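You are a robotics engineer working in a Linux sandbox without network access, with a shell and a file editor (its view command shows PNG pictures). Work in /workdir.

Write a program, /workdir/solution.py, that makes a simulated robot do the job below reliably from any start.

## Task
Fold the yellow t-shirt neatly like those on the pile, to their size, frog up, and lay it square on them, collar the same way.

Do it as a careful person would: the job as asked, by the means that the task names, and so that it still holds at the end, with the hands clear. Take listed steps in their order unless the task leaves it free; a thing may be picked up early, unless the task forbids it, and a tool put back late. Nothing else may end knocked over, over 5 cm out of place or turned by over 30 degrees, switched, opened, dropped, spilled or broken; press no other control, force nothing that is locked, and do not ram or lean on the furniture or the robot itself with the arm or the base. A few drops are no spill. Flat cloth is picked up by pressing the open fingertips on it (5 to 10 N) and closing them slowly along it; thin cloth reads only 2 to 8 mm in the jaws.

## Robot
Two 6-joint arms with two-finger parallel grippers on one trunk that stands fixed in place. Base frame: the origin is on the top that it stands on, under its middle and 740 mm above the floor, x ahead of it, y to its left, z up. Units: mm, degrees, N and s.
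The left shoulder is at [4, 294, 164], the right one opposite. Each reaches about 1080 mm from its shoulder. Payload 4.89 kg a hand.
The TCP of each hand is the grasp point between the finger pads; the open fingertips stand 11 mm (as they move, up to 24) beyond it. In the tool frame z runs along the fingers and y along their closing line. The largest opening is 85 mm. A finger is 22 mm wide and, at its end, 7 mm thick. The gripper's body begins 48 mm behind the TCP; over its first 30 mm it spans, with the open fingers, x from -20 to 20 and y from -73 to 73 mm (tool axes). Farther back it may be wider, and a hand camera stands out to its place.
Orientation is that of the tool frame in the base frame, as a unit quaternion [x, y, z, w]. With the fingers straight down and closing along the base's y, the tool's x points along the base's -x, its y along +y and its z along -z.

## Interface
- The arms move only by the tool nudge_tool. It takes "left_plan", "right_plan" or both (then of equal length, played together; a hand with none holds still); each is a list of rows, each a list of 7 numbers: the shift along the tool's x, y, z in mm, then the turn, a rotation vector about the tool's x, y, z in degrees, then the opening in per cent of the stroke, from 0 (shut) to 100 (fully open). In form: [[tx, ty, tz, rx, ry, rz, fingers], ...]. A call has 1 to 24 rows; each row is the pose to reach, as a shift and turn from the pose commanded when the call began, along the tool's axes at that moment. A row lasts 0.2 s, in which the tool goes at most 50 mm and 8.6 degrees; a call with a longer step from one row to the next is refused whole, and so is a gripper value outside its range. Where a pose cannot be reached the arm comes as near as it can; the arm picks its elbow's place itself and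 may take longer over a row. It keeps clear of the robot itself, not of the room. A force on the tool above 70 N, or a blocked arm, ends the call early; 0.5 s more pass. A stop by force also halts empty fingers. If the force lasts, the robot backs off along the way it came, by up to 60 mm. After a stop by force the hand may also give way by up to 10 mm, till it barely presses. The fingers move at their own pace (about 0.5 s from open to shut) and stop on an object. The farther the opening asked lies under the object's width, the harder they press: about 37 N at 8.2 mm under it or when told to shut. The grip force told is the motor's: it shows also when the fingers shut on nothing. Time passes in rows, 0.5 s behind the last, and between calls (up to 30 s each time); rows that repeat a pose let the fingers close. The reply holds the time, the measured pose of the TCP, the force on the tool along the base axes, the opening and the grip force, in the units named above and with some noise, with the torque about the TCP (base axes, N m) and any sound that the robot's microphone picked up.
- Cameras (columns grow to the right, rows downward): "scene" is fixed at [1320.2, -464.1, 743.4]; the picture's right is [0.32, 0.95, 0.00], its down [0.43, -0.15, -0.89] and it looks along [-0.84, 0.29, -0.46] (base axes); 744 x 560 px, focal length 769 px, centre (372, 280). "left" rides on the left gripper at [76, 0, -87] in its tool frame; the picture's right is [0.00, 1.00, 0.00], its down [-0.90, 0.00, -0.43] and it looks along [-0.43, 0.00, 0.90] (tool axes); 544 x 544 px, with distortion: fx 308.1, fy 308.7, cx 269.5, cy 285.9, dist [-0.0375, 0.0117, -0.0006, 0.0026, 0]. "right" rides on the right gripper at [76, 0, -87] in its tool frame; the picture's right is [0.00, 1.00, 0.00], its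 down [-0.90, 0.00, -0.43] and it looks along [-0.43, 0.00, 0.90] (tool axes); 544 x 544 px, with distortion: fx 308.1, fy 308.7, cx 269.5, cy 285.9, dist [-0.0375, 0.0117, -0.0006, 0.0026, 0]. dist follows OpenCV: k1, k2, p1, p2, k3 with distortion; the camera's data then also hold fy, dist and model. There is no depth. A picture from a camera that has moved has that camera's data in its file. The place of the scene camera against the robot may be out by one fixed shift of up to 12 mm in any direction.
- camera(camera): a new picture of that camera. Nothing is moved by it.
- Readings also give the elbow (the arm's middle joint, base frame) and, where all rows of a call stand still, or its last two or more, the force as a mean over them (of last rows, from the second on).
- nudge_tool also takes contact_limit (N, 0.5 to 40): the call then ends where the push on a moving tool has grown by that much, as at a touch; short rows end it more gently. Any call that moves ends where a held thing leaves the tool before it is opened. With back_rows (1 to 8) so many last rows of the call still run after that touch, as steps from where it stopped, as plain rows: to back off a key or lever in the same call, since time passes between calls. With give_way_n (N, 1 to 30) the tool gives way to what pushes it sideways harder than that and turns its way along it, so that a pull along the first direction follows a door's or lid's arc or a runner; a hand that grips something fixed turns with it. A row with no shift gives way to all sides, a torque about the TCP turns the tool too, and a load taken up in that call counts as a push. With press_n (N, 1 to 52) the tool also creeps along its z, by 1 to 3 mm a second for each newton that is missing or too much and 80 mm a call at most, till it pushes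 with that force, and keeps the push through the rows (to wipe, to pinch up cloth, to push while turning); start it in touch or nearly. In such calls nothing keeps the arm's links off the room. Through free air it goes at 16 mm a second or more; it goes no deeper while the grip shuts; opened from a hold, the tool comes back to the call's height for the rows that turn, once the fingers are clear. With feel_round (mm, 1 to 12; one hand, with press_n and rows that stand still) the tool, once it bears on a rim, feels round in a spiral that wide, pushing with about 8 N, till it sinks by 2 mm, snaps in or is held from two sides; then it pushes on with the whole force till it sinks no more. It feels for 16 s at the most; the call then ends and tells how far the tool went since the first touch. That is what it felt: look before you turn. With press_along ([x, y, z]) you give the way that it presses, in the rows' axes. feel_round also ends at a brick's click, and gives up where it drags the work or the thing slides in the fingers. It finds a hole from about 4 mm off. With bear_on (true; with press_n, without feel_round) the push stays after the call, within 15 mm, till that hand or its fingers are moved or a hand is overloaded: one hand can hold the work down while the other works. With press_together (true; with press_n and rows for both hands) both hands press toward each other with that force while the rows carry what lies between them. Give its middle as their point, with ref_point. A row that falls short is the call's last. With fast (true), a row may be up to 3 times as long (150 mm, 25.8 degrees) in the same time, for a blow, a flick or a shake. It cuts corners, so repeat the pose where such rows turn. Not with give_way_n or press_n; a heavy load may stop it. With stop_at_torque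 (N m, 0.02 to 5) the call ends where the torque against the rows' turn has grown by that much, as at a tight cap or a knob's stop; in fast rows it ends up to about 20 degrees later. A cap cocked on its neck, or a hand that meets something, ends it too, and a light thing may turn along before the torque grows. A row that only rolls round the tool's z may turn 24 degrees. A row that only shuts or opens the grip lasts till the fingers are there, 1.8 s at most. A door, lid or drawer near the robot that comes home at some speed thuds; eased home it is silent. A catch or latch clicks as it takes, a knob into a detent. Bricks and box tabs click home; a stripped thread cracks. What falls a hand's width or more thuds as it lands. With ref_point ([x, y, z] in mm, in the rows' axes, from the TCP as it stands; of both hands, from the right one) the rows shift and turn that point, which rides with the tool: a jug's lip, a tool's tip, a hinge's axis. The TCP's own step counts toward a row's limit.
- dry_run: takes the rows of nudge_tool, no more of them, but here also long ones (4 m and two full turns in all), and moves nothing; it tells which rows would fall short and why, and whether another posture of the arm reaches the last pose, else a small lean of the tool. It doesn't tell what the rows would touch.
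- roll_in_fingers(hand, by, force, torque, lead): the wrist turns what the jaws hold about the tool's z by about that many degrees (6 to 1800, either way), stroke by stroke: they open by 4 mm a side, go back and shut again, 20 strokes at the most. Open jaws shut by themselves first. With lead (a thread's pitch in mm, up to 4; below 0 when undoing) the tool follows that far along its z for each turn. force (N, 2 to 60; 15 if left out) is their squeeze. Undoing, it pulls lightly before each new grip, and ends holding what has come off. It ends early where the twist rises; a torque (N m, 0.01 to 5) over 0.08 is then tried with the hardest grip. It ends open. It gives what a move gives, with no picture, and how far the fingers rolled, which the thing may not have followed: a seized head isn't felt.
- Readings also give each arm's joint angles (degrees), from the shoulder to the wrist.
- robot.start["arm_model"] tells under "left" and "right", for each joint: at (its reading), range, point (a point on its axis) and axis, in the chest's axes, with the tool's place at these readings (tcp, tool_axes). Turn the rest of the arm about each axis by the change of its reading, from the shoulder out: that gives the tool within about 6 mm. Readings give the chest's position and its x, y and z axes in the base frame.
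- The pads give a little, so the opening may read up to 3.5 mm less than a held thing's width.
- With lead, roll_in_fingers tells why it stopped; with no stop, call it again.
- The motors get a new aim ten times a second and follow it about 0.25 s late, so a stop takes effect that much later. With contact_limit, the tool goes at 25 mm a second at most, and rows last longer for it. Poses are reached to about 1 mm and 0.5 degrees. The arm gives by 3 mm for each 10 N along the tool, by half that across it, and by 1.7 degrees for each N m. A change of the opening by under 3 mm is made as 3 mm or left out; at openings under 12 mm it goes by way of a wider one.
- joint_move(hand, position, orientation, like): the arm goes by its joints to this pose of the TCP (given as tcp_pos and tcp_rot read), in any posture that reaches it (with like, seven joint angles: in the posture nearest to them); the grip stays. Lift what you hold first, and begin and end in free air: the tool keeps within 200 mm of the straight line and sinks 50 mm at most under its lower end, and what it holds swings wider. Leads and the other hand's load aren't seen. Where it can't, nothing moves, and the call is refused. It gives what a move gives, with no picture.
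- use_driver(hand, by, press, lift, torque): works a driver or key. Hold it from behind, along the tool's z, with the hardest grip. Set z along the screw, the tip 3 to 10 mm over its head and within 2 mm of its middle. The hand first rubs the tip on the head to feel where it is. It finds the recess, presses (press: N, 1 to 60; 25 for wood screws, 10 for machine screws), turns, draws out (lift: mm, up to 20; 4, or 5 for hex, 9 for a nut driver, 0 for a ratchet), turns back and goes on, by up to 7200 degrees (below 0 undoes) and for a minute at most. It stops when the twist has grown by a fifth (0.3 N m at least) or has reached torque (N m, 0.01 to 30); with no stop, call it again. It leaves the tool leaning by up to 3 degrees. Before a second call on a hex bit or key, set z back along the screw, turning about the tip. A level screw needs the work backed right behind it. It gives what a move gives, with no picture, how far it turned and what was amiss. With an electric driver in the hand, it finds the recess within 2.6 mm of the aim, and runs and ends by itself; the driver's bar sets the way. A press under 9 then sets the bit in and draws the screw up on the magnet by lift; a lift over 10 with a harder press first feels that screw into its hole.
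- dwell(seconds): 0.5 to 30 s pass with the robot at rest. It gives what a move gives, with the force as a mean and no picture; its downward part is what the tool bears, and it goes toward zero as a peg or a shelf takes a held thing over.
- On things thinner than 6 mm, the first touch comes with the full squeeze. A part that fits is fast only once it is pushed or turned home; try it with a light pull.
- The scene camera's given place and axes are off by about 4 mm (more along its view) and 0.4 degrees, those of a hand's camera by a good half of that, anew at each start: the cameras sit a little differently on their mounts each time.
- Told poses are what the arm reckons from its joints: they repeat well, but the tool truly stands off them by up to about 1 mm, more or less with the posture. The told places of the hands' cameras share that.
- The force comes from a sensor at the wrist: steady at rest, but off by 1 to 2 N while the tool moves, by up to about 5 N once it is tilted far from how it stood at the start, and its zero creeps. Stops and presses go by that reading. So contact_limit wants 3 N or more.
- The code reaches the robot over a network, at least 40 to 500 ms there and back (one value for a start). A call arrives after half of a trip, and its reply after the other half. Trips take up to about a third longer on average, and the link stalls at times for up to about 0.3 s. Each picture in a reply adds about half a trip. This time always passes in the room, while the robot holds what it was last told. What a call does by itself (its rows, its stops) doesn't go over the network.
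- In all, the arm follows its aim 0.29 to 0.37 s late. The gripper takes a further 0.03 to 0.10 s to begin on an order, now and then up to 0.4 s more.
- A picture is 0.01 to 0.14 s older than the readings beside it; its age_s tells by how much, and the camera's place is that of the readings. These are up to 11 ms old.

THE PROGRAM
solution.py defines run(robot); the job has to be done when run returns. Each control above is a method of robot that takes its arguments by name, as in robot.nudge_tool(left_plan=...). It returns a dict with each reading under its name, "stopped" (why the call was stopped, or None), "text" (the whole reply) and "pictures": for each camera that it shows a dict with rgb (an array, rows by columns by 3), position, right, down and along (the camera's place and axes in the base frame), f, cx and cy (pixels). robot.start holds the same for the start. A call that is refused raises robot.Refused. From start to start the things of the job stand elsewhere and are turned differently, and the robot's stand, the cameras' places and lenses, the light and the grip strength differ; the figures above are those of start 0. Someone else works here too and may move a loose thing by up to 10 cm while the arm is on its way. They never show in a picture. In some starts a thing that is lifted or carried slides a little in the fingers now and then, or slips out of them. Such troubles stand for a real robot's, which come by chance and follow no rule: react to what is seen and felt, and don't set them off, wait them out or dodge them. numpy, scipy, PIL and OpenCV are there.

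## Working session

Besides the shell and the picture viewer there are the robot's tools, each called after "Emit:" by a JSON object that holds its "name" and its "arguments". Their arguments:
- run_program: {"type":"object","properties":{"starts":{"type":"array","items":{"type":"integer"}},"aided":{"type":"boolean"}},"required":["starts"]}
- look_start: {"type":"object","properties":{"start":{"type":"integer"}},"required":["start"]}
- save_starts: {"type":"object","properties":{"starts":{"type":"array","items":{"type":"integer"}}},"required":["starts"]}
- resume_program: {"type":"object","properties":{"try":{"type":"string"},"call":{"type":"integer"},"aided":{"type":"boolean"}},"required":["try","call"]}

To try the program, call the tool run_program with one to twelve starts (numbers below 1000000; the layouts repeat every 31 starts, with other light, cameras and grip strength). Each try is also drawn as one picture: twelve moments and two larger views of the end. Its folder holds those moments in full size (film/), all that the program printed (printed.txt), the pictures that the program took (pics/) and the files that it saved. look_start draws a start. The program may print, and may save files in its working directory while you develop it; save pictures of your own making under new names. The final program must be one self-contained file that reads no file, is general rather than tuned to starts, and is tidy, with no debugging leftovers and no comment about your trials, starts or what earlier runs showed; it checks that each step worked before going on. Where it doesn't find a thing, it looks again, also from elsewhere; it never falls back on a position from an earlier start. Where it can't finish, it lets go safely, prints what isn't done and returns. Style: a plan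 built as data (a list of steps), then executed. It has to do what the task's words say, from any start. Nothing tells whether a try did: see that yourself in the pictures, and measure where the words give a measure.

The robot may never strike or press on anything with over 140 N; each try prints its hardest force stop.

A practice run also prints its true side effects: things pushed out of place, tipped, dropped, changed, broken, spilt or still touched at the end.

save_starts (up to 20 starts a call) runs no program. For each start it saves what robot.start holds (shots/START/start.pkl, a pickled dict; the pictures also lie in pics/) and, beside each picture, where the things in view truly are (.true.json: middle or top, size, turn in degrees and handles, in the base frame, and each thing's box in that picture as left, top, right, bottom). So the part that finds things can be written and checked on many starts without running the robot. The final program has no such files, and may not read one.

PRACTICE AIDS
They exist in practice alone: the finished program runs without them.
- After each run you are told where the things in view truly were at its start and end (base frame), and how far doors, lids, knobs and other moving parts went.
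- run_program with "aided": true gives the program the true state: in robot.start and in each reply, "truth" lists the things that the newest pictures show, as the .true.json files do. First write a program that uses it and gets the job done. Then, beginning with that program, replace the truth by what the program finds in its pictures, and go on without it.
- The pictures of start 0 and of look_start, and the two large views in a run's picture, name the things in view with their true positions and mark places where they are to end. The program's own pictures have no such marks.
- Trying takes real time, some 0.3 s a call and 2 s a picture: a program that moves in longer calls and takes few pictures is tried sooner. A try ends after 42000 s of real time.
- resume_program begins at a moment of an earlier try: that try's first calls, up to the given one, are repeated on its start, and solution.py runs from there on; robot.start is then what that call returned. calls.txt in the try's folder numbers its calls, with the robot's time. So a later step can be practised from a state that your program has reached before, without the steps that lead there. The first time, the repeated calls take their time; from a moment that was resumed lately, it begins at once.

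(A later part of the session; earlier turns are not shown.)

```bash
cd /workdir/dev; cat plan.py devwrap.py main.py fake.py t.py seq.py laid.py
```

```text
# ---------------------------------------------------------------- the plan

@dataclass
class Step:
    """Something to do, how to see that it is done, how often to try, and whether the shirt still lies fit for another try."""
    name: str
    act: Callable
    done: Callable
    tries: int = 1
    fit_to_retry: Callable = lambda job: True


PLAN = [
    Step("find the pile", Job.survey, Job.knows_pile, 2),
    Step("spread the shirt face down", Job.spread, Job.lies_flat, 20),
    Step("fold in the first side", partial(Job.fold_side, sign=1), partial(Job.side_folded, sign=1), 3, Job.in_place),
    Step("fold in the second side", partial(Job.fold_side, sign=-1), partial(Job.side_folded, sign=-1), 3, Job.in_place),
    Step("fold the hem up to the shoulders", Job.fold_half, Job.halved, 3, Job.in_place),
    Step("turn the shirt over onto the pile", Job.lay_on_pile, Job.on_pile, 3, lambda job: not job.laid and job.halved()),
    Step("smooth the shoulders", Job.smooth, Job.lies_neat),
]
START_OVER_AT, ROUNDS = 1, 1


def carry_out(job, step):
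    """Tries a step until a fresh look shows it done."""
    for _ in range(step.tries):
        note("STEP", step.name)
        try:
            step.act(job)
        except Setback as setback:
            note("setback", setback)
            job.let_go()
        job.look()
        if step.done(job):
            return True
        if not step.fit_to_retry(job):
            break
    return False


def execute(job):
    """Goes through the plan, and spreads the shirt anew if a fold turns out badly; returns the steps that are not done."""
    index, rounds = 0, 1
    try:
        while index < len(PLAN):
            if carry_out(job, PLAN[index]):
                index += 1
            elif index > START_OVER_AT and rounds < ROUNDS:
                index, rounds = START_OVER_AT, rounds + 1
            else:
                break
    except Setback as setback:
        print("Stopped: %s." % setback)
        job.let_go()
    return PLAN[index:]


def run(robot):
    left = execute(Job(robot))
    print("Not done: %s." % "; ".join(step.name for step in left) if left else "The shirt lies folded on the pile.")


import time, json
np.set_printoptions(precision=1, suppress=True, linewidth=200)
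def note(*a):
    with open('log.txt','a') as f: print(*a,file=f)
class Logged:
    def __init__(s,robot): s.r=robot; s.start=robot.start; s.Refused=robot.Refused; s.n=0; s.t=robot.start.get('t',0)
    def nudge_tool(s,**kw):
        t0=time.time(); s.n+=1
        try: o=s.r.nudge_tool(**kw)
        except s.Refused as e: note(f'#{s.n} REFUSED',e,time.time()-t0); raise
        hs=[h for h in HANDS if h+'_plan' in kw]
        note(f"#{s.n} t={o['t']:.1f} (+{o['t']-s.t:.1f}) real={time.time()-t0:.0f} rows={len(kw[hs[0]+'_plan'])}",{k:v for k,v in kw.items() if not k.endswith('plan')} or '',o['stopped'] or '',*re.findall('.*out of reach.*',o['text']))
        s.t=o['t']
        for h in hs:
            ax=Rotation.from_quat(o[h+'_tcp_rot']).as_matrix(); y,l=yaw_and_lean(ax)
            note(f"      {h} tip {np.array(o[h+'_tcp_pos'])+TIP*ax[:,2]} yaw {y:.0f} lean {l} F {o[h+'_force']} w {o[h+'_gripper_width']} gf {o[h+'_finger_force']}")
        return o
    def dwell(s,**kw):
        s.n+=1; note(f'#{s.n} dwell'); return s.r.dwell(**kw)
    def camera(s,**kw):
        s.n+=1; o=s.r.camera(**kw)
        tr=[x for x in o.get('truth',[]) or [] if x['name']=='yellow t-shirt']
        note(f"#{s.n} pic {kw['camera']}",json.dumps({k:v for k,v in tr[0].items() if k in('own_corners','lies_open','neck','top_z','centre','corners')}) if tr else '')
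        return o
_run=run
PILES={0:(307,285),3:(342,301),7:(212,213),9:(462,187),20:(268,255),6:(284,313),10:(424,325),1:(163,-189),2:(0,-999),16:(216,-214),22:(323,-313),5:(372,277)}
REL={0:0,3:1,7:2,9:0,20:1,6:2,10:1,5:2,1:0,16:1,22:2,2:0}
_survey=Job.survey
def survey(j):
    _survey(j)
    if j.pile is None: return
    n=min(PILES,key=lambda n:np.linalg.norm(j.pile.middle-PILES[n]))
    if np.linalg.norm(j.pile.middle-PILES[n])>14: n=2
    Job.variant=dict(release=REL[n],heights=(16,13,11,10,10))
    note('layout',n,'variant',Job.variant)
PLAN[0].act=survey
PLAN[1].fit_to_retry=lambda j:j.arms.reading['t']<185
def run(robot):
    note('wall',time.time())
    _run(Logged(robot))
    note('wall',time.time())
import sys; sys.path.insert(0,'/workdir/dev')
from ld import *
import numpy as np, cv2
from scipy.spatial.transform import Rotation as Rot
class Refused(Exception): pass
class Fake:
    Refused=Refused
    def __init__(s,n):
        s.start=pickle.load(open(f'/workdir/shots/{n}/start.pkl','rb')); s.o=dict(s.start); s.o['t']=0.; s.o['stopped']=None; s.o['text']=''; s.trace=[]
    def nudge_tool(s,**kw):
        o=dict(s.o)
        for h in ('left','right'):
            if h+'_plan' not in kw: continue
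            P=np.array(kw[h+'_plan']); assert 1<=len(P)<=24
            Q=np.r_[np.zeros((1,6)),P[:,:6]]
            d=np.linalg.norm(np.diff(Q[:,:3],axis=0),axis=1); R=Rot.from_rotvec(Q[:,3:],degrees=True); a=np.degrees((R[:-1].inv()*R[1:]).magnitude())
            if d.max()>50 or a.max()>8.6: raise Refused(f'step {d.max():.1f} {a.max():.1f}')
            R0=Rot.from_quat(o[h+'_tcp_rot'])
            o[h+'_tcp_pos']=list(np.array(o[h+'_tcp_pos'])+R0.apply(P[-1,:3])); o[h+'_tcp_rot']=list((R0*R[-1]).as_quat())
            o[h+'_gripper_width']=max(3.,P[-1,6]*.85); n=len(P)
        o['t']+=0.2*n+0.7; s.o=o; return o
    def dwell(s,seconds): return s.o
    def camera(s,camera): return {'pictures':{camera:None}}
def layouts():
    L={}
    known={0:(307,285,214),1:(163,-189,1),21:(286,-324,-31),22:(323,-313,-31),24:(254,-268,8),6:(284,313,202)}
    for n in range(31):
        T=[t for g in glob.glob(f'/workdir/shots/{n}/pics/*.true.json') for t in json.load(open(g))['things']]
        p=[t for t in T if t['name'].startswith('folded')]; sh=[t for t in T if t['name']=='yellow t-shirt']
        p=(*p[0]['centre'][:2],p[0]['yaw']+90) if p else known.get(n)
        B=n in (1,2,12,15,16,17,21,22,24,29,30)
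        edge=700 if B or n in(27,28) else 545 if n in(7,20,26) else 600 if n==5 else 643
        L[n]=(p,sh[0] if sh else None,edge)
    return L
if __name__=='__main__':
    for n,(p,s,e) in layouts().items(): print(n,p,s and s['centre'],e)
import sys; sys.path.insert(0,'/workdir/dev')
from fake import *
from why import why
np.set_printoptions(precision=0,suppress=True,linewidth=250)
S=src("core.py","vision.py","handle.py","job.py")
out=[]; V_='-v' in sys.argv; args=[a for a in sys.argv[1:] if a.isdigit()]
S.note=lambda *a: out.append(' '.join(map(str,a)))
def play(self,plan,**o):
    rows,room,c=plan
    if room<0: out.append('ROOM %.0f %s %s'%(room,o,{h:r[-1,:4] for h,r in rows.items()})+(why(S,rows,self.space) if V_ else ''))
    if '-l' in sys.argv: out.append('\n   '+' '.join(f'{h[0]}{r[-1]}' for h,r in rows.items()))
    e=self.send(rows,**o)
    if e: out.append('STOP '+e)
S.Arms.play=play
oa=S.assign
def assign(*a):
    r=oa(*a); out.append('r%.0f'%r[0])
    if r[0]<0 and V_:
        out.append(why(S,S.choose_leans(S.refine(r[2])[0],a[3])[0],a[3]))
    return r
S.assign=assign
class V: pass
for n,(p,sh,edge) in layouts().items():
    if p is None or (args and str(n) not in args): continue
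    out.clear(); f=Fake(n); j=S.Job(f); t0=time.time()
    j.arms.move({h:[S.eye_over((400,240*S.SIDE[h]),560)] for h in S.HANDS})
    j.pile=S.Box(np.array(p[:2],float),p[2],214,182); j.side=np.sign(p[1]); j.edge=edge; j.arms.space.side[j.near]+=70
    if j.side<0: j.arms.space.front=788
    def park(name): j.arms.travel({h:[w] for h,w in j.parking().items()}); out.append('| '+name)
    pf=j.place_for; last=[]
    def place(*a):
        r=pf(*a); last[:]=r[0],S.heading(r[1]); return r
    j.place_for=place
    full=lambda b: S.paint(S.shirt_points(b,np.r_[S.SHIRT,S.SHIRT[::-1]*[1,-1]]))
    def T(f,*a):
        try: f(*a)
        except S.Setback as e: out.append('SETBACK '+str(e))
    park('one'); j.shirt=S.paint(np.array(sh['corners'])[:,:2]); rim=S.outline(j.shirt)
    T(j.lay_by_one,S.Grip(*S.tip_grip(j.shirt,rim[np.linalg.norm(rim-sh['own_corners'][3][:2],axis=1).argmin()])))
    park('ends'); b=S.Box(last[0],last[1],0,0); j.shirt=S.paint(b.point(np.array([-195,-100,215,-100]),np.array([0,80,0,-80])))
    T(j.lay_by_ends,S.farthest_pair(j.shirt))
    def pose():
        a,b=[j.arms.pose[h].tip[:2] for h in S.HANDS]; return (a+b)/2,j.travel
    hem=lambda b:[b.point(-b.length/2,151),b.point(-b.length/2,-151)]
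    short=lambda b:S.paint(b.point(np.array([-165,100,135,175,175,135,100,-165]),np.array([151,151,230,230,-230,-230,-151,-151])))
    b=S.Box(last[0],last[1],330,302); up=(n%2==1)!=('-u' in sys.argv); late='-late' in sys.argv
    j.face_up=lambda:up
    if late: j.shirt=short(b)
    else:
        m=1 if '-m' in sys.argv else -1
        j.shirt=S.paint(b.point(np.array([175,175,-40,-45,-160,-150,-70,175]),m*np.array([235,-235,-70,-100,-90,30,150,235])))
        park('sleeves'); T(j.lay_by_sleeves,S.sleeve_tips(j.shirt,j.travel)); m,t=pose(); up=False
        b=S.Box(m-t*(165+12),S.heading(t),330,302); j.shirt=short(b); out.append('->%.0f'%b.angle)
    for k in range(5):
        park('hem'); T(j.lay_by_hem,hem(b)); m,t=pose(); b=S.Box(m-t*228,S.heading(-t),428,302); j.shirt=full(b); out.append('->%.0f'%b.angle)
        if up:
            park('top'); T(j.lay_by_shoulders,b); m,t=pose(); up=False
            b=S.Box(m-t*(365-214),S.heading(t),428,302); j.shirt=full(b); out.append('->%.0f'%b.angle)
        elif abs(S.wrap(b.angle-j.folding_heading()))<45: break
    park('SIDES %s %.0f'%(b.middle,b.angle))
    j.body=b; j.shirt=full(b); T(j.fold_side,1); park(''); T(j.fold_side,-1); park('half')
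    j.shirt=S.paint(S.Box(b.middle,b.angle,420,180).corners()); T(j.fold_half); park('pile')
    j.shirt=S.paint(S.Box(b.point(92.),b.angle,240,180).corners()); j.arms.width=lambda h:6.
    T(j.lay_on_pile); park('smooth'); L=[S.Box(j.pile.point(-20.),j.pile.angle,214,182),None]; j.laid_print=lambda:L.pop(0); j.look=lambda:None; j.curled=lambda l:True
    T(j.smooth); park('off'); j.shirt=None; j.laid=True; del j.face_up; T(j.spread); park('')
    print(n,np.array(p),edge,'t=%.0f'%(f.o['t']),' '.join(o for o in out if not o.startswith(('span','strip','packet','take','face','place','hem sides','MOVE','lags'))),flush=True)
# seq.py cols runs[:from[:to]]... : ortho views of the shirt camera at every look, with the move that followed
import sys,re; sys.path.insert(0,'/workdir/dev')
from ld import *
import numpy as np, cv2
def looks(d):
    out=[]
    for g in sorted(glob.glob(d+'/pics/*.png')):
        if 'scene' in g or '/000_' in g: continue
        c=json.load(open(g[:-4]+'.json'))
        if c['position'][2]>580: out.append(g)
    return out
def marks(d):
    m={}; n=0
    for l in open(d+'/log.txt'):
        r=re.match(r'#(\d+) pic',l)
        if r: n=int(r[1]); m[n]=dict(t='',g=[])
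        elif not n: continue
        elif l.startswith('MOVE'): m[n]['t']+=' '+l[5:].strip()
        elif l.startswith('STEP') and 'spread' not in l: m[n]['t']+=' '+l[5:].strip().replace('fold ','').replace('in the ','')[:14]
        elif l.startswith('face up True'): m[n]['t']+=' FLIP'
        elif l.startswith('setback'): m[n]['t']+=' !'
        elif l.startswith('take'): m[n]['g']+=[(float(a),float(b),float(c)) for a,b,c in re.findall(r'array\(\[ *(-?[\d.]+) *, *(-?[\d.]+) *\]\), (-?\d+)',l)]
    ks=sorted(m); P=allpics(d); out={}
    for i,(k,g) in enumerate(zip(ks,P)): out[g]=m[k]
    L=looks(d); last=None
    for g in P:
        if g in L: last=g
        elif last and g in out: out[last]=dict(t=out[last]['t']+out[g]['t'],g=out[last]['g']+out[g]['g'])
    return out
def allpics(d): return [g for g in sorted(glob.glob(d+'/pics/*.png')) if '/000_' not in g]
if __name__=='__main__':
    cols=int(sys.argv[1]); ims=[];lab=[]
    for d in sys.argv[2:]:
        d,*r=d.split(':'); L=looks(d); M=marks(d)
        if r: L=L[int(r[0]):int(r[1]) if len(r)>1 else None]
        for g in L:
            c=load(g); y0=-460 if c['position'][1]<0 else -300
            im=ortho(c,x0=70,x1=690,y0=y0,y1=y0+760,s=2)[:,:,::-1].copy(); k=M.get(g,dict(t='',g=[]))
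            for x,y,yaw in k['g']:
                h=19.5*np.array([-np.sin(np.radians(yaw)),np.cos(np.radians(yaw))]); P=lambda q:(int((q[1]-y0)/2),int((q[0]-70)/2))
                cv2.line(im,P([x,y]-h),P([x,y]+h),(255,0,0),2)
            ims.append(im); lab.append(d.split('start')[1]+'/'+os.path.basename(g)[:3]+k['t'])
        while len(ims)%cols: ims.append(np.zeros_like(ims[0])); lab.append('')
    montage(ims,'/workdir/view/a.png',cols,min(380,1960//cols),lab)
import sys; sys.path.insert(0,'/workdir/dev')
from ends import *
import onpile
S=src('core.py','vision.py')
ims=[];lab=[]
for d,p,ref,G in collect(sys.argv[2:],S):
    txt=open(d+'/log.txt').read(); hand='left' if p.middle[1]>0 else 'right'
    Z=re.findall(r'pic '+hand+r' ?(.*)',txt[txt.rindex('packet'):]); last=None
    for g,z in zip(G,Z):
        m=re.search(r'"top_z": ([\d.]+)',z); t=m[1] if m else ''
        c=re.search(r'"corners": (\[\[.*?\]\])',z); size=''
        if c:
            c=np.array(json.loads(c[1]))[:,:2]; size='%.0fx%.0f'%(np.linalg.norm(c[0]-c[1]),np.linalg.norm(c[1]-c[2]))
        if z and z==last: continue
        last=z
        ims.append(onpile.framed(g,*p.middle,p.angle,58.)); lab.append(d.split('start')[1]+'/'+g.split('/')[-1][:3]+' z'+t+' '+size)
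montage(ims,'view/a.png',int(sys.argv[1]),min(600,1960//int(sys.argv[1])),lab)
```

```bash
cd /workdir; for d in runs/019*; do echo == $d; grep -A2 "press_n" $d/log.txt | cut -c1-150 | grep -v '^--'; done | head -220
```

```text
== runs/019_start100
#8 t=18.0 (+6.7) real=492 rows=4 {'press_n': 7.0} 
      right tip [217.1 -53.2   4.7] yaw -59 lean [-0.3 -0.1] F [-0.3, -0.3, 6.7] w 6.4 gf 7.2
#9 t=22.8 (+4.8) real=323 rows=18  
#15 t=45.2 (+6.6) real=490 rows=4 {'press_n': 7.0} 
      left tip [296.9 -22.    2.6] yaw -74 lean [-0.2  0.1] F [-0.3, -0.7, 7.3] w 4.8 gf 8.0
      right tip [ 388.3 -347.7    3.4] yaw -22 lean [-0.2  0.3] F [1.0, -0.1, 7.1] w 4.4 gf 3.8
#23 t=75.8 (+6.6) real=305 rows=4 {'press_n': 7.0} 
      left tip [223.7 -10.    2.9] yaw -27 lean [ 4.2 -2.1] F [-1.5, -1.2, 7.9] w 2.0 gf 28.6
      right tip [ 273.2 -278.3    3.1] yaw 58 lean [2.1 4. ] F [1.5, 1.7, 8.1] w 3.5 gf 9.6
#30 t=103.4 (+6.6) real=320 rows=4 {'press_n': 7.0} 
      left tip [496.4  42.6   2.6] yaw 29 lean [-0.5  0.5] F [-0.4, -0.6, 6.2] w 3.5 gf 11.9
      right tip [ 480.4 -210.1    2.5] yaw -40 lean [-0.4  0. ] F [-0.7, 0.0, 6.7] w 3.3 gf 28.0
#37 t=131.1 (+6.6) real=201 rows=4 {'press_n': 7.0} 
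      left tip [129.   50.7   3.7] yaw -37 lean [ 7.8 -5.7] F [0.4, -0.8, 6.9] w 2.4 gf 6.2
      right tip [ 139.7 -229.7    6. ] yaw 44 lean [13.8 13.6] F [2.2, 1.4, 6.9] w 4.0 gf 3.7
#45 t=159.6 (+6.6) real=340 rows=4 {'press_n': 7.0} 
      left tip [415.4  81.4   3.6] yaw 0 lean [-0.   5.4] F [-0.3, 0.9, 6.7] w 4.8 gf 28.3
      right tip [138.4  43.    3.4] yaw 0 lean [-0.6  4.7] F [0.6, 0.6, 5.8] w 4.0 gf 7.3
#52 t=180.1 (+2.9) real=130 rows=4 {'press_n': 7.0} 
      left tip [ 386.9 -255.7    3.6] yaw 0 lean [-0.3 -4.7] F [1.6, 0.6, 6.6] w 4.0 gf 28.9
#53 t=183.8 (+3.7) real=168 rows=13  
#59 t=199.5 (+3.0) real=100 rows=4 {'press_n': 7.0} 
      right tip [ 137.  -215.4    8.5] yaw 0 lean [39.6 -4.8] F [3.6, -0.9, 6.8] w 2.0 gf 29.3
#60 t=203.6 (+4.1) real=122 rows=12  
== runs/019_start102
#8 t=15.6 (+6.4) real=422 rows=4 {'press_n': 7.0} 
      right tip [263.9 -55.8   4.2] yaw -28 lean [-0.1 -0.1] F [0.5, 0.7, 8.1] w 5.1 gf 7.6
#9 t=20.3 (+4.7) real=287 rows=18  
== runs/019_start103
#8 t=19.1 (+6.6) real=434 rows=4 {'press_n': 7.0} 
      right tip [292.3   8.4   3.5] yaw -11 lean [-0.2 -0.2] F [-1.6, -1.0, 7.6] w 5.3 gf 8.6
#9 t=24.1 (+5.0) real=316 rows=18  
== runs/019_start109
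#8 t=18.1 (+6.6) real=506 rows=4 {'press_n': 7.0} 
      left tip [283.5 -47.6   4.2] yaw -51 lean [0.3 0. ] F [-1.2, -0.6, 8.2] w 6.0 gf 13.3
#9 t=23.7 (+5.6) real=413 rows=18  
#15 t=45.0 (+6.6) real=507 rows=4 {'press_n': 7.0} 
      left tip [423.6 280.3   7.4] yaw 72 lean [-0.   0.3] F [-0.6, 0.3, 6.7] w 3.1 gf 5.5
      right tip [353.4 -28.7   6.5] yaw 72 lean [-0.2  0.1] F [-1.0, -0.2, 6.0] w 2.9 gf 33.0
#23 t=74.8 (+6.6) real=364 rows=4 {'press_n': 7.0} 
      left tip [590.7 255.1   6. ] yaw 68 lean [-0. -0.] F [1.6, -0.1, 7.1] w 4.1 gf 32.6
      right tip [361.2 -20.7   3.1] yaw 39 lean [-0.4 -0.3] F [-0.3, 1.3, 5.6] w 4.1 gf 4.9
#31 t=104.4 (+6.5) real=237 rows=4 {'press_n': 7.0} 
      left tip [590.  217.3   2.4] yaw 51 lean [-0.3  0.1] F [0.9, -0.7, 7.0] w 4.8 gf 5.9
      right tip [636.6 -45.    3.3] yaw -38 lean [-0.3 -0. ] F [0.4, 1.1, 6.5] w 3.1 gf 5.7
#39 t=132.1 (+6.6) real=264 rows=4 {'press_n': 7.0} 
      left tip [ 634.1 -100.5    2.7] yaw 2 lean [-0.  -4.8] F [0.5, 0.3, 6.2] w 3.1 gf 9.4
      right tip [ 359.7 -149.4    4.7] yaw 1 lean [-0.2 -4.9] F [-1.0, -0.3, 7.0] w 5.3 gf 32.3
#46 t=149.7 (+2.0) real=114 rows=4 {'press_n': 7.0} 
      left tip [632.4 144.7   2.6] yaw 2 lean [-0.2  4.6] F [1.1, 0.0, 6.8] w 3.1 gf 32.5
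      right tip [352.  175.    6.2] yaw 1 lean [-0.1  5.2] F [-0.4, -0.9, 7.6] w 5.3 gf 33.3
#53 t=167.6 (+2.0) real=93 rows=4 {'press_n': 7.0} 
      left tip [638.5  93.7   4.2] yaw -88 lean [4.6 4.9] F [0.1, -0.8, 8.1] w 2.9 gf 32.9
      right tip [638.8 -30.2   6.1] yaw 91 lean [ 5.1 -9.5] F [-1.6, -0.2, 6.3] w 1.9 gf 33.4
#60 t=194.9 (+6.5) real=420 rows=4 {'press_n': 10.0} 
      left tip [279.6  84.1   6.6] yaw -88 lean [-6.7  0. ] F [1.1, 0.8, 10.2] w 8.4 gf 32.8
      right tip [297.1 -47.1   5.5] yaw 91 lean [-6.4 -5.3] F [0.6, 0.2, 10.4] w 7.7 gf 15.8
== runs/019_start113
#8 t=12.1 (+2.7) real=181 rows=4 {'press_n': 7.0} 
      right tip [170.8   3.9   4.7] yaw -64 lean [-0.5 -0.4] F [0.8, 1.0, 7.6] w 4.0 gf 35.6
#9 t=16.8 (+4.7) real=320 rows=18  
== runs/019_start115
#8 t=10.7 (+2.7) real=209 rows=4 {'press_n': 7.0} 
      left tip [332.4  71.7   4.2] yaw -5 lean [0.1 0.2] F [0.9, -0.4, 6.1] w 4.4 gf 48.8
#9 t=15.2 (+4.5) real=337 rows=18  
#15 t=30.9 (+2.6) real=421 rows=4 {'press_n': 7.0} 
      left tip [381.2 287.    6.1] yaw -33 lean [-0.1  0. ] F [0.6, 0.5, 6.6] w 4.4 gf 48.4
      right tip [478.1 -62.6   5.2] yaw -58 lean [-0.2 -0.3] F [-0.1, 0.9, 7.4] w 4.0 gf 48.3
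#23 t=57.1 (+6.3) real=306 rows=4 {'press_n': 7.0} 
      left tip [321.2 169.5   2.4] yaw -53 lean [-0.1  0.2] F [0.7, -0.6, 3.9] w 4.0 gf 5.8
      right tip [ 286.9 -107.4    2.4] yaw 37 lean [-0.4 -0.1] F [0.4, 0.9, 6.1] w 2.0 gf 48.7
#32 t=85.6 (+6.3) real=308 rows=4 {'press_n': 7.0} 
      left tip [ 556.4 -110.8    1.9] yaw -58 lean [-0.2  0.3] F [0.3, 0.7, 7.5] w 4.4 gf 13.7
      right tip [ 212.8 -109.9    4. ] yaw 34 lean [3.8 2.5] F [0.9, 0.5, 6.1] w 3.6 gf 15.4
#40 t=112.4 (+6.3) real=259 rows=4 {'press_n': 7.0} 
      left tip [595.3 230.2   2.4] yaw 50 lean [-0.2  0.2] F [0.2, -1.0, 6.9] w 4.0 gf 12.5
      right tip [597.4 -49.3   2.7] yaw -43 lean [-0.2  0.1] F [-0.8, 2.3, 7.1] w 2.8 gf 9.4
#48 t=137.9 (+6.3) real=234 rows=4 {'press_n': 7.0} 
      left tip [614.1 -63.2   1.9] yaw 0 lean [ 0.1 -4.8] F [0.5, -0.6, 6.1] w 2.0 gf 48.8
      right tip [ 316.7 -135.6    3.1] yaw 0 lean [-0.3 -5.2] F [-0.2, 0.5, 6.6] w 4.8 gf 8.6
#55 t=159.1 (+6.3) real=411 rows=4 {'press_n': 7.0} 
      left tip [618.7 202.8   2.1] yaw 0 lean [-0.2  5.2] F [-1.2, 0.9, 6.5] w 4.0 gf 8.3
      right tip [368.8 214.1   5.6] yaw 0 lean [-0.1  5.2] F [0.5, 0.6, 7.0] w 4.8 gf 49.0
#62 t=180.0 (+6.3) real=261 rows=4 {'press_n': 7.0} 
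      left tip [628.3 128.9   4.4] yaw -90 lean [4.7 0.3] F [-0.3, -0.2, 6.5] w 2.0 gf 48.6
      right tip [621.5   3.5   4.5] yaw 90 lean [  4.6 -10. ] F [0.7, -0.6, 7.7] w 2.4 gf 18.3
#70 t=204.9 (+3.3) real=174 rows=4 {'press_n': 10.0} 
      left tip [254.4 138.4   6.4] yaw -90 lean [-6.3  0.2] F [0.4, -1.4, 10.9] w 4.4 gf 48.7
      right tip [269.1   9.6   8.1] yaw 90 lean [-6.5 -5.5] F [2.8, 1.0, 11.3] w 7.6 gf 45.4
#76 t=222.0 (+3.7) real=339 rows=4 {'press_n': 10.0} 
      left tip [267.4 140.8   7.3] yaw -90 lean [-6.7 -0.1] F [1.7, 0.7, 10.8] w 8.4 gf 32.3
      right tip [282.7  12.7   6. ] yaw 90 lean [-6.7 -5.4] F [2.6, 1.8, 11.8] w 8.8 gf 35.3
== runs/019_start93
#8 t=14.9 (+3.0) real=220 rows=4 {'press_n': 7.0} 
      right tip [316.6 -20.1   4.5] yaw -30 lean [-0.5 -0.1] F [1.1, 0.1, 7.2] w 4.4 gf 34.6
#9 t=20.8 (+5.9) real=410 rows=18  
#15 t=38.5 (+2.2) real=199 rows=4 {'press_n': 7.0} 
      left tip [506.7  34.2   3.5] yaw 77 lean [-0.6  0.1] F [1.4, -0.7, 7.1] w 2.0 gf 34.9
      right tip [ 406.3 -311.3    7.2] yaw 78 lean [-0.5  0.1] F [1.5, -0.3, 8.5] w 6.0 gf 34.6
#23 t=69.9 (+6.8) real=446 rows=4 {'press_n': 7.0} 
      left tip [314.1  35.    2.5] yaw -32 lean [-0.5  0. ] F [1.1, -0.1, 7.5] w 3.6 gf 10.0
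      right tip [ 592.4 -225.     4. ] yaw -52 lean [ 0.1 -0.2] F [0.7, -0.2, 6.9] w 7.2 gf 15.6
#31 t=101.0 (+6.8) real=280 rows=4 {'press_n': 7.0} 
      left tip [231.2  72.4   3.6] yaw -39 lean [ 3.8 -2.9] F [-0.4, -0.9, 8.0] w 3.2 gf 5.6
      right tip [ 270.3 -189.3    2.7] yaw 53 lean [-0.4  0.1] F [1.7, 0.1, 6.3] w 4.0 gf 3.8
#39 t=129.6 (+6.8) real=303 rows=4 {'press_n': 7.0} 
      left tip [513.3 154.2   3.2] yaw -1 lean [0.1 5.2] F [-0.9, -1.5, 7.6] w 6.4 gf 15.5
      right tip [224.5 112.    3. ] yaw -1 lean [-0.3  4.6] F [1.6, 0.2, 7.1] w 3.6 gf 12.0
#46 t=153.9 (+6.8) real=416 rows=4 {'press_n': 7.0} 
      left tip [ 219.3 -129.6    2.5] yaw -1 lean [-0.3 -4.8] F [-0.4, -0.6, 7.5] w 4.8 gf 4.8
      right tip [ 497.4 -178.2    4.5] yaw -1 lean [ 0.1 -5.2] F [-0.5, -0.7, 7.0] w 4.4 gf 34.7
#53 t=174.4 (+2.8) real=126 rows=4 {'press_n': 7.0} 
      left tip [216.9  48.4   6.5] yaw -91 lean [-5.3  0.1] F [-1.0, 1.1, 6.5] w 3.6 gf 34.5
      right tip [216.  -69.    6.5] yaw 89 lean [ -5.5 -14.9] F [-1.0, -1.8, 7.3] w 3.6 gf 35.0
#59 t=195.1 (+4.1) real=199 rows=4 {'press_n': 10.0} 
      left tip [579.2  47.2   7.3] yaw -91 lean [6.2 5.4] F [-2.3, 0.0, 11.9] w 9.2 gf 35.0
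      right tip [570.7 -81.3   7.6] yaw 89 lean [ 6.  -5.4] F [-0.1, 1.1, 10.9] w 8.0 gf 31.8
== runs/019_start94
#11 t=13.2 (+2.3) real=165 rows=4 {'press_n': 7.0} 
      left tip [282.7 -19.5   4.9] yaw -34 lean [0.1 0.1] F [-0.6, -0.3, 6.7] w 5.6 gf 24.0
#12 t=16.8 (+3.6) real=263 rows=13  
#19 t=38.7 (+6.4) real=557 rows=4 {'press_n': 7.0} 
      left tip [389.4 226.5   7.5] yaw -79 lean [-0.3  0.1] F [1.0, 0.3, 7.4] w 8.0 gf 15.9
      right tip [497.5 -80.    4.2] yaw -79 lean [-0.2 -0.3] F [-1.9, -0.1, 6.9] w 5.3 gf 4.5
#27 t=65.6 (+6.3) real=333 rows=4 {'press_n': 7.0} 
      left tip [343.2 195.2   2.6] yaw -52 lean [-0.4 -0.1] F [0.6, -1.8, 6.8] w 4.4 gf 3.9
      right tip [309.4 -78.8   2.5] yaw 38 lean [-0.4 -0. ] F [1.4, 1.5, 7.2] w 3.6 gf 4.2
#36 t=95.1 (+6.3) real=372 rows=4 {'press_n': 7.0} 
      left tip [571.  -89.2   3. ] yaw -57 lean [-0.5 -0.1] F [-0.6, 0.1, 6.8] w 4.4 gf 10.1
      right tip [ 291.8 -120.2    2.6] yaw 42 lean [ 0.1 -0.2] F [-1.2, 1.9, 7.4] w 4.8 gf 4.6
#43 t=120.6 (+6.4) real=252 rows=4 {'press_n': 7.0} 
      left tip [567.6 232.3   2.5] yaw 49 lean [-0.5 -0.1] F [0.4, -0.1, 7.6] w 4.4 gf 9.8
      right tip [251.1 -62.4   3.9] yaw 37 lean [3.9 2.8] F [-0.6, 0.6, 7.2] w 2.7 gf 35.0
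#50 t=140.8 (+2.1) real=92 rows=4 {'press_n': 7.0} 
      left tip [368.7  13.2   3. ] yaw -17 lean [-0.  -0.2] F [-1.5, 1.0, 7.9] w 3.2 gf 34.8
      right tip [ 610.  -212.9    1.9] yaw -41 lean [-0.2 -0.2] F [1.0, -0.7, 7.0] w 2.7 gf 34.4
#58 t=168.3 (+6.4) real=297 rows=4 {'press_n': 7.0} 
      left tip [623.6 185.9   2.6] yaw 45 lean [-0.   0.1] F [0.7, -0.9, 5.5] w 3.2 gf 12.6
      right tip [611.5 -73.1   3.9] yaw -47 lean [ 0.2 -0.1] F [1.1, 1.3, 7.4] w 2.7 gf 6.7
#66 t=194.5 (+6.3) real=219 rows=4 {'press_n': 7.0} 
      left tip [630.1 147.1   2.3] yaw 49 lean [0.1 0. ] F [0.0, 0.4, 6.6] w 5.6 gf 8.2
      right tip [650.4 -81.    2.6] yaw -23 lean [-0. -0.] F [0.3, 0.7, 7.2] w 2.7 gf 34.6
== runs/019_start95
#8 t=11.2 (+2.0) real=151 rows=4 {'press_n': 7.0} 
      left tip [296.4   4.1   5. ] yaw -2 lean [ 0.2 -0. ] F [-0.2, 0.5, 5.4] w 5.6 gf 37.9
#9 t=15.8 (+4.6) real=325 rows=18  
== runs/019_start96
#8 t=14.6 (+6.4) real=406 rows=4 {'press_n': 7.0} 
      right tip [254.7 -37.2   4.1] yaw -39 lean [-0.4  0. ] F [-0.6, 0.9, 7.7] w 3.9 gf 10.0
#9 t=19.1 (+4.5) real=272 rows=18  
#15 t=38.6 (+6.2) real=538 rows=4 {'press_n': 7.0} 
      left tip [343.2  46.5   4.3] yaw -82 lean [-0.3  0.4] F [1.3, 1.0, 8.0] w 3.6 gf 39.0
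      right tip [ 381.3 -312.5    5.8] yaw 84 lean [-0.4 -0.2] F [-0.2, 0.0, 7.6] w 6.3 gf 16.4
#23 t=64.0 (+6.3) real=286 rows=4 {'press_n': 7.0} 
      left tip [383.8 148.1   2. ] yaw -57 lean [-0.1  0.2] F [-0.1, -0.9, 6.5] w 3.6 gf 5.5
      right tip [ 337.4 -131.2    2.7] yaw 37 lean [-0.2 -0.2] F [0.3, 1.9, 7.9] w 3.3 gf 39.0
#30 t=87.2 (+6.3) real=289 rows=4 {'press_n': 7.0} 
      left tip [221.9 100.7   3.6] yaw 2 lean [4.7 5.1] F [0.6, 1.3, 7.3] w 2.4 gf 39.3
      right tip [510.1 183.1   3.8] yaw 2 lean [-0.3  4.9] F [-0.1, 0.2, 7.3] w 3.3 gf 11.3
#37 t=107.8 (+6.2) real=316 rows=4 {'press_n': 7.0} 
      left tip [ 226.1 -159.6    2.8] yaw 2 lean [-0. -5.] F [0.9, 0.5, 7.6] w 3.9 gf 7.2
      right tip [ 517.6 -216.8    4.3] yaw 1 lean [ 0.2 -5.2] F [-0.5, 1.2, 7.0] w 6.0 gf 8.3
#44 t=130.4 (+6.3) real=270 rows=4 {'press_n': 7.0} 
      left tip [207.5  34.5   4.5] yaw -89 lean [-5.1 -4.9] F [-0.2, -0.4, 5.4] w 4.5 gf 10.7
      right tip [218.9 -90.6   5.6] yaw 91 lean [ -5.3 -15.3] F [1.0, 0.1, 7.5] w 3.9 gf 38.8
#51 t=148.3 (+2.9) real=259 rows=4 {'press_n': 10.0} 
      left tip [566.   43.6   5.5] yaw -88 lean [5.7 5.7] F [-0.5, 0.8, 10.7] w 8.1 gf 30.3
      right tip [568.9 -84.6   9. ] yaw 92 lean [ 6.2 -5.3] F [-2.3, 1.0, 11.8] w 9.3 gf 38.7
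== runs/019_start98
#8 t=19.0 (+6.8) real=457 rows=4 {'press_n': 7.0} 
      right tip [162.  -48.1   4. ] yaw -38 lean [-0.4  0. ] F [-0.6, 2.0, 7.0] w 4.1 gf 5.5
#9 t=24.4 (+5.4) real=325 rows=18  
#15 t=47.6 (+6.7) real=512 rows=4 {'press_n': 7.0} 
      left tip [479.4   1.7   3.5] yaw 87 lean [-0.4  0.1] F [0.1, 0.2, 7.1] w 4.4 gf 40.3
      right tip [ 408.  -341.5    3.7] yaw 57 lean [-0.5  0.1] F [0.0, -0.9, 7.1] w 4.8 gf 6.4
#23 t=78.2 (+6.7) real=377 rows=4 {'press_n': 7.0} 
      left tip [232.   30.4   2.1] yaw -30 lean [-0.2  0.1] F [0.0, 1.5, 7.1] w 3.6 gf 4.4
      right tip [ 550.8 -249.3    2.2] yaw -42 lean [-0.1  0. ] F [-0.5, -0.7, 7.2] w 4.4 gf 8.3
#30 t=106.7 (+6.7) real=269 rows=4 {'press_n': 7.0} 
      left tip [175.5  45.2   2.7] yaw -39 lean [ 3.6 -2.8] F [0.9, -0.1, 5.8] w 3.2 gf 6.5
      right tip [ 150.3 -216.1    4.8] yaw 35 lean [11.8  8.4] F [0.5, 2.0, 6.6] w 3.6 gf 9.6
#38 t=131.0 (+3.1) real=128 rows=4 {'press_n': 7.0} 
      left tip [182.4  45.5   3.1] yaw -5 lean [4.9 4.6] F [0.0, 0.7, 5.1] w 2.7 gf 40.7
      right tip [471.3  62.1   5.4] yaw -5 lean [0.1 4.9] F [-0.2, 1.0, 7.1] w 6.5 gf 24.4
#45 t=155.2 (+6.8) real=350 rows=4 {'press_n': 7.0} 
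      left tip [ 432.5 -266.7    3.5] yaw -5 lean [-0.8 -4.9] F [0.6, 0.9, 6.3] w 4.8 gf 11.3
      right tip [ 168.5 -189.7    4.4] yaw -5 lean [14.4 -6.2] F [-0.6, -1.1, 16.7] w 4.4 gf 8.7
#52 t=180.5 (+6.7) real=349 rows=4 {'press_n': 7.0} 
      left tip [176.6 -18.5   6.4] yaw -95 lean [-4.3 10.5] F [-0.3, 1.5, 7.2] w 2.7 gf 5.1
      right tip [ 167.  -129.4    4.2] yaw 85 lean [-5.5 -4.7] F [0.1, -0.8, 6.8] w 3.6 gf 7.8
#58 t=203.9 (+6.8) real=389 rows=4 {'press_n': 10.0} 
      left tip [533.2 -40.1   6.5] yaw -95 lean [ 6.2 -0.3] F [-1.8, -0.6, 10.2] w 8.0 gf 27.0
      right tip [ 511.6 -167.6    7.7] yaw 85 lean [ 5.2 -5.7] F [0.9, 1.6, 9.7] w 7.7 gf 19.9
== runs/019_start99
#8 t=18.6 (+6.8) real=479 rows=4 {'press_n': 7.0} 
      right tip [264.5  31.1   3.4] yaw -11 lean [-0.1 -0.1] F [-0.2, -1.0, 6.7] w 4.8 gf 10.2
#9 t=23.6 (+5.0) real=334 rows=18  
#24 t=75.1 (+6.8) real=340 rows=4 {'press_n': 7.0} 
      right tip [ 213.1 -340.3    6.4] yaw 62 lean [11.4 22. ] F [0.5, 0.9, 6.7] w 2.8 gf 11.2
#25 t=79.3 (+4.2) real=194 rows=14  
#32 t=104.6 (+6.8) real=338 rows=4 {'press_n': 7.0} 
      left tip [368.7 174.5   2.5] yaw -80 lean [-0.2 -0. ] F [1.3, -1.2, 8.1] w 3.6 gf 10.7
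      right tip [ 420.5 -236.7    2.8] yaw -56 lean [-0.3 -0.2] F [1.2, 0.2, 6.1] w 3.6 gf 36.5
#40 t=132.5 (+6.7) real=243 rows=4 {'press_n': 7.0} 
      left tip [288.2  94.4   2.4] yaw -40 lean [-0.2  0.1] F [1.2, -0.1, 7.7] w 4.1 gf 8.6
      right tip [ 331.2 -175.7    3.8] yaw -86 lean [-0.2 -0.3] F [1.9, -0.1, 5.6] w 4.3 gf 6.9
#48 t=164.0 (+6.8) real=392 rows=4 {'press_n': 7.0} 
      left tip [551.  153.3   3.8] yaw 42 lean [0.2 0.2] F [-0.8, 0.3, 6.9] w 3.6 gf 9.8
      right tip [ 503.  -214.2    2.9] yaw 136 lean [-0.1 -0.1] F [1.1, -0.1, 6.0] w 4.1 gf 12.6
#56 t=195.7 (+6.8) real=219 rows=4 {'press_n': 7.0} 
      left tip [ 276.2 -142.7    3. ] yaw 33 lean [-0.3 -0.1] F [2.1, -0.4, 7.5] w 3.6 gf 5.6
      right tip [ 549.2 -171.3    2.4] yaw 130 lean [-0.4  0. ] F [0.5, -0.3, 7.6] w 4.1 gf 5.6
#64 t=224.2 (+6.8) real=540 rows=4 {'press_n': 7.0} 
      left tip [485.9 157.6   5.1] yaw 4 lean [-0.6  5. ] F [1.0, -1.7, 7.4] w 5.2 gf 8.8
      right tip [207.3 114.4   2.7] yaw 4 lean [-0.4  4.6] F [0.5, 0.4, 6.2] w 3.6 gf 8.9
#71 t=243.8 (+2.5) real=85 rows=4 {'press_n': 7.0} 
      left tip [ 215.9 -135.7    3.5] yaw 3 lean [ 0.1 -5. ] F [0.5, -1.1, 7.2] w 2.8 gf 37.2
      right tip [ 499.3 -183.2    4.1] yaw 3 lean [ 0.  -5.2] F [1.3, -0.4, 5.6] w 4.3 gf 36.9
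#78 t=268.8 (+6.7) real=239 rows=4 {'press_n': 7.0} 
```

```bash
cd /workdir; ls runs/019_start93 runs/019_start102; cat runs/019_start93/calls.txt | head -40; python3 dev/seq.py 6 runs/019_start94 runs/019_start100
```

```text
runs/019_start102:
log.txt
pics
printed.txt
solution.py

runs/019_start93:
calls.txt
film
film.png
log.txt
pics
printed.txt
solution.py
1 2.4 s nudge_tool
2 2.9 s camera
3 3.6 s camera
4 6.0 s nudge_tool
5 6.4 s camera
6 7.2 s camera
7 11.9 s nudge_tool
8 14.9 s nudge_tool
9 20.8 s nudge_tool
10 25.6 s nudge_tool
11 29.0 s nudge_tool
12 29.5 s camera
13 30.3 s camera
14 36.3 s nudge_tool
15 38.5 s nudge_tool
16 42.8 s nudge_tool
17 45.5 s nudge_tool
18 50.5 s nudge_tool
19 55.4 s nudge_tool
20 55.8 s camera
21 56.6 s camera
22 63.1 s nudge_tool
23 69.9 s nudge_tool
24 74.5 s nudge_tool
25 77.0 s nudge_tool
26 82.0 s nudge_tool
27 86.2 s nudge_tool
28 86.7 s camera
29 87.5 s camera
30 94.2 s nudge_tool
31 101.0 s nudge_tool
32 105.0 s nudge_tool
33 108.7 s nudge_tool
34 112.4 s nudge_tool
35 116.3 s nudge_tool
36 116.8 s camera
37 117.5 s camera
38 122.8 s nudge_tool
39 129.6 s nudge_tool
40 133.3 s nudge_tool
```

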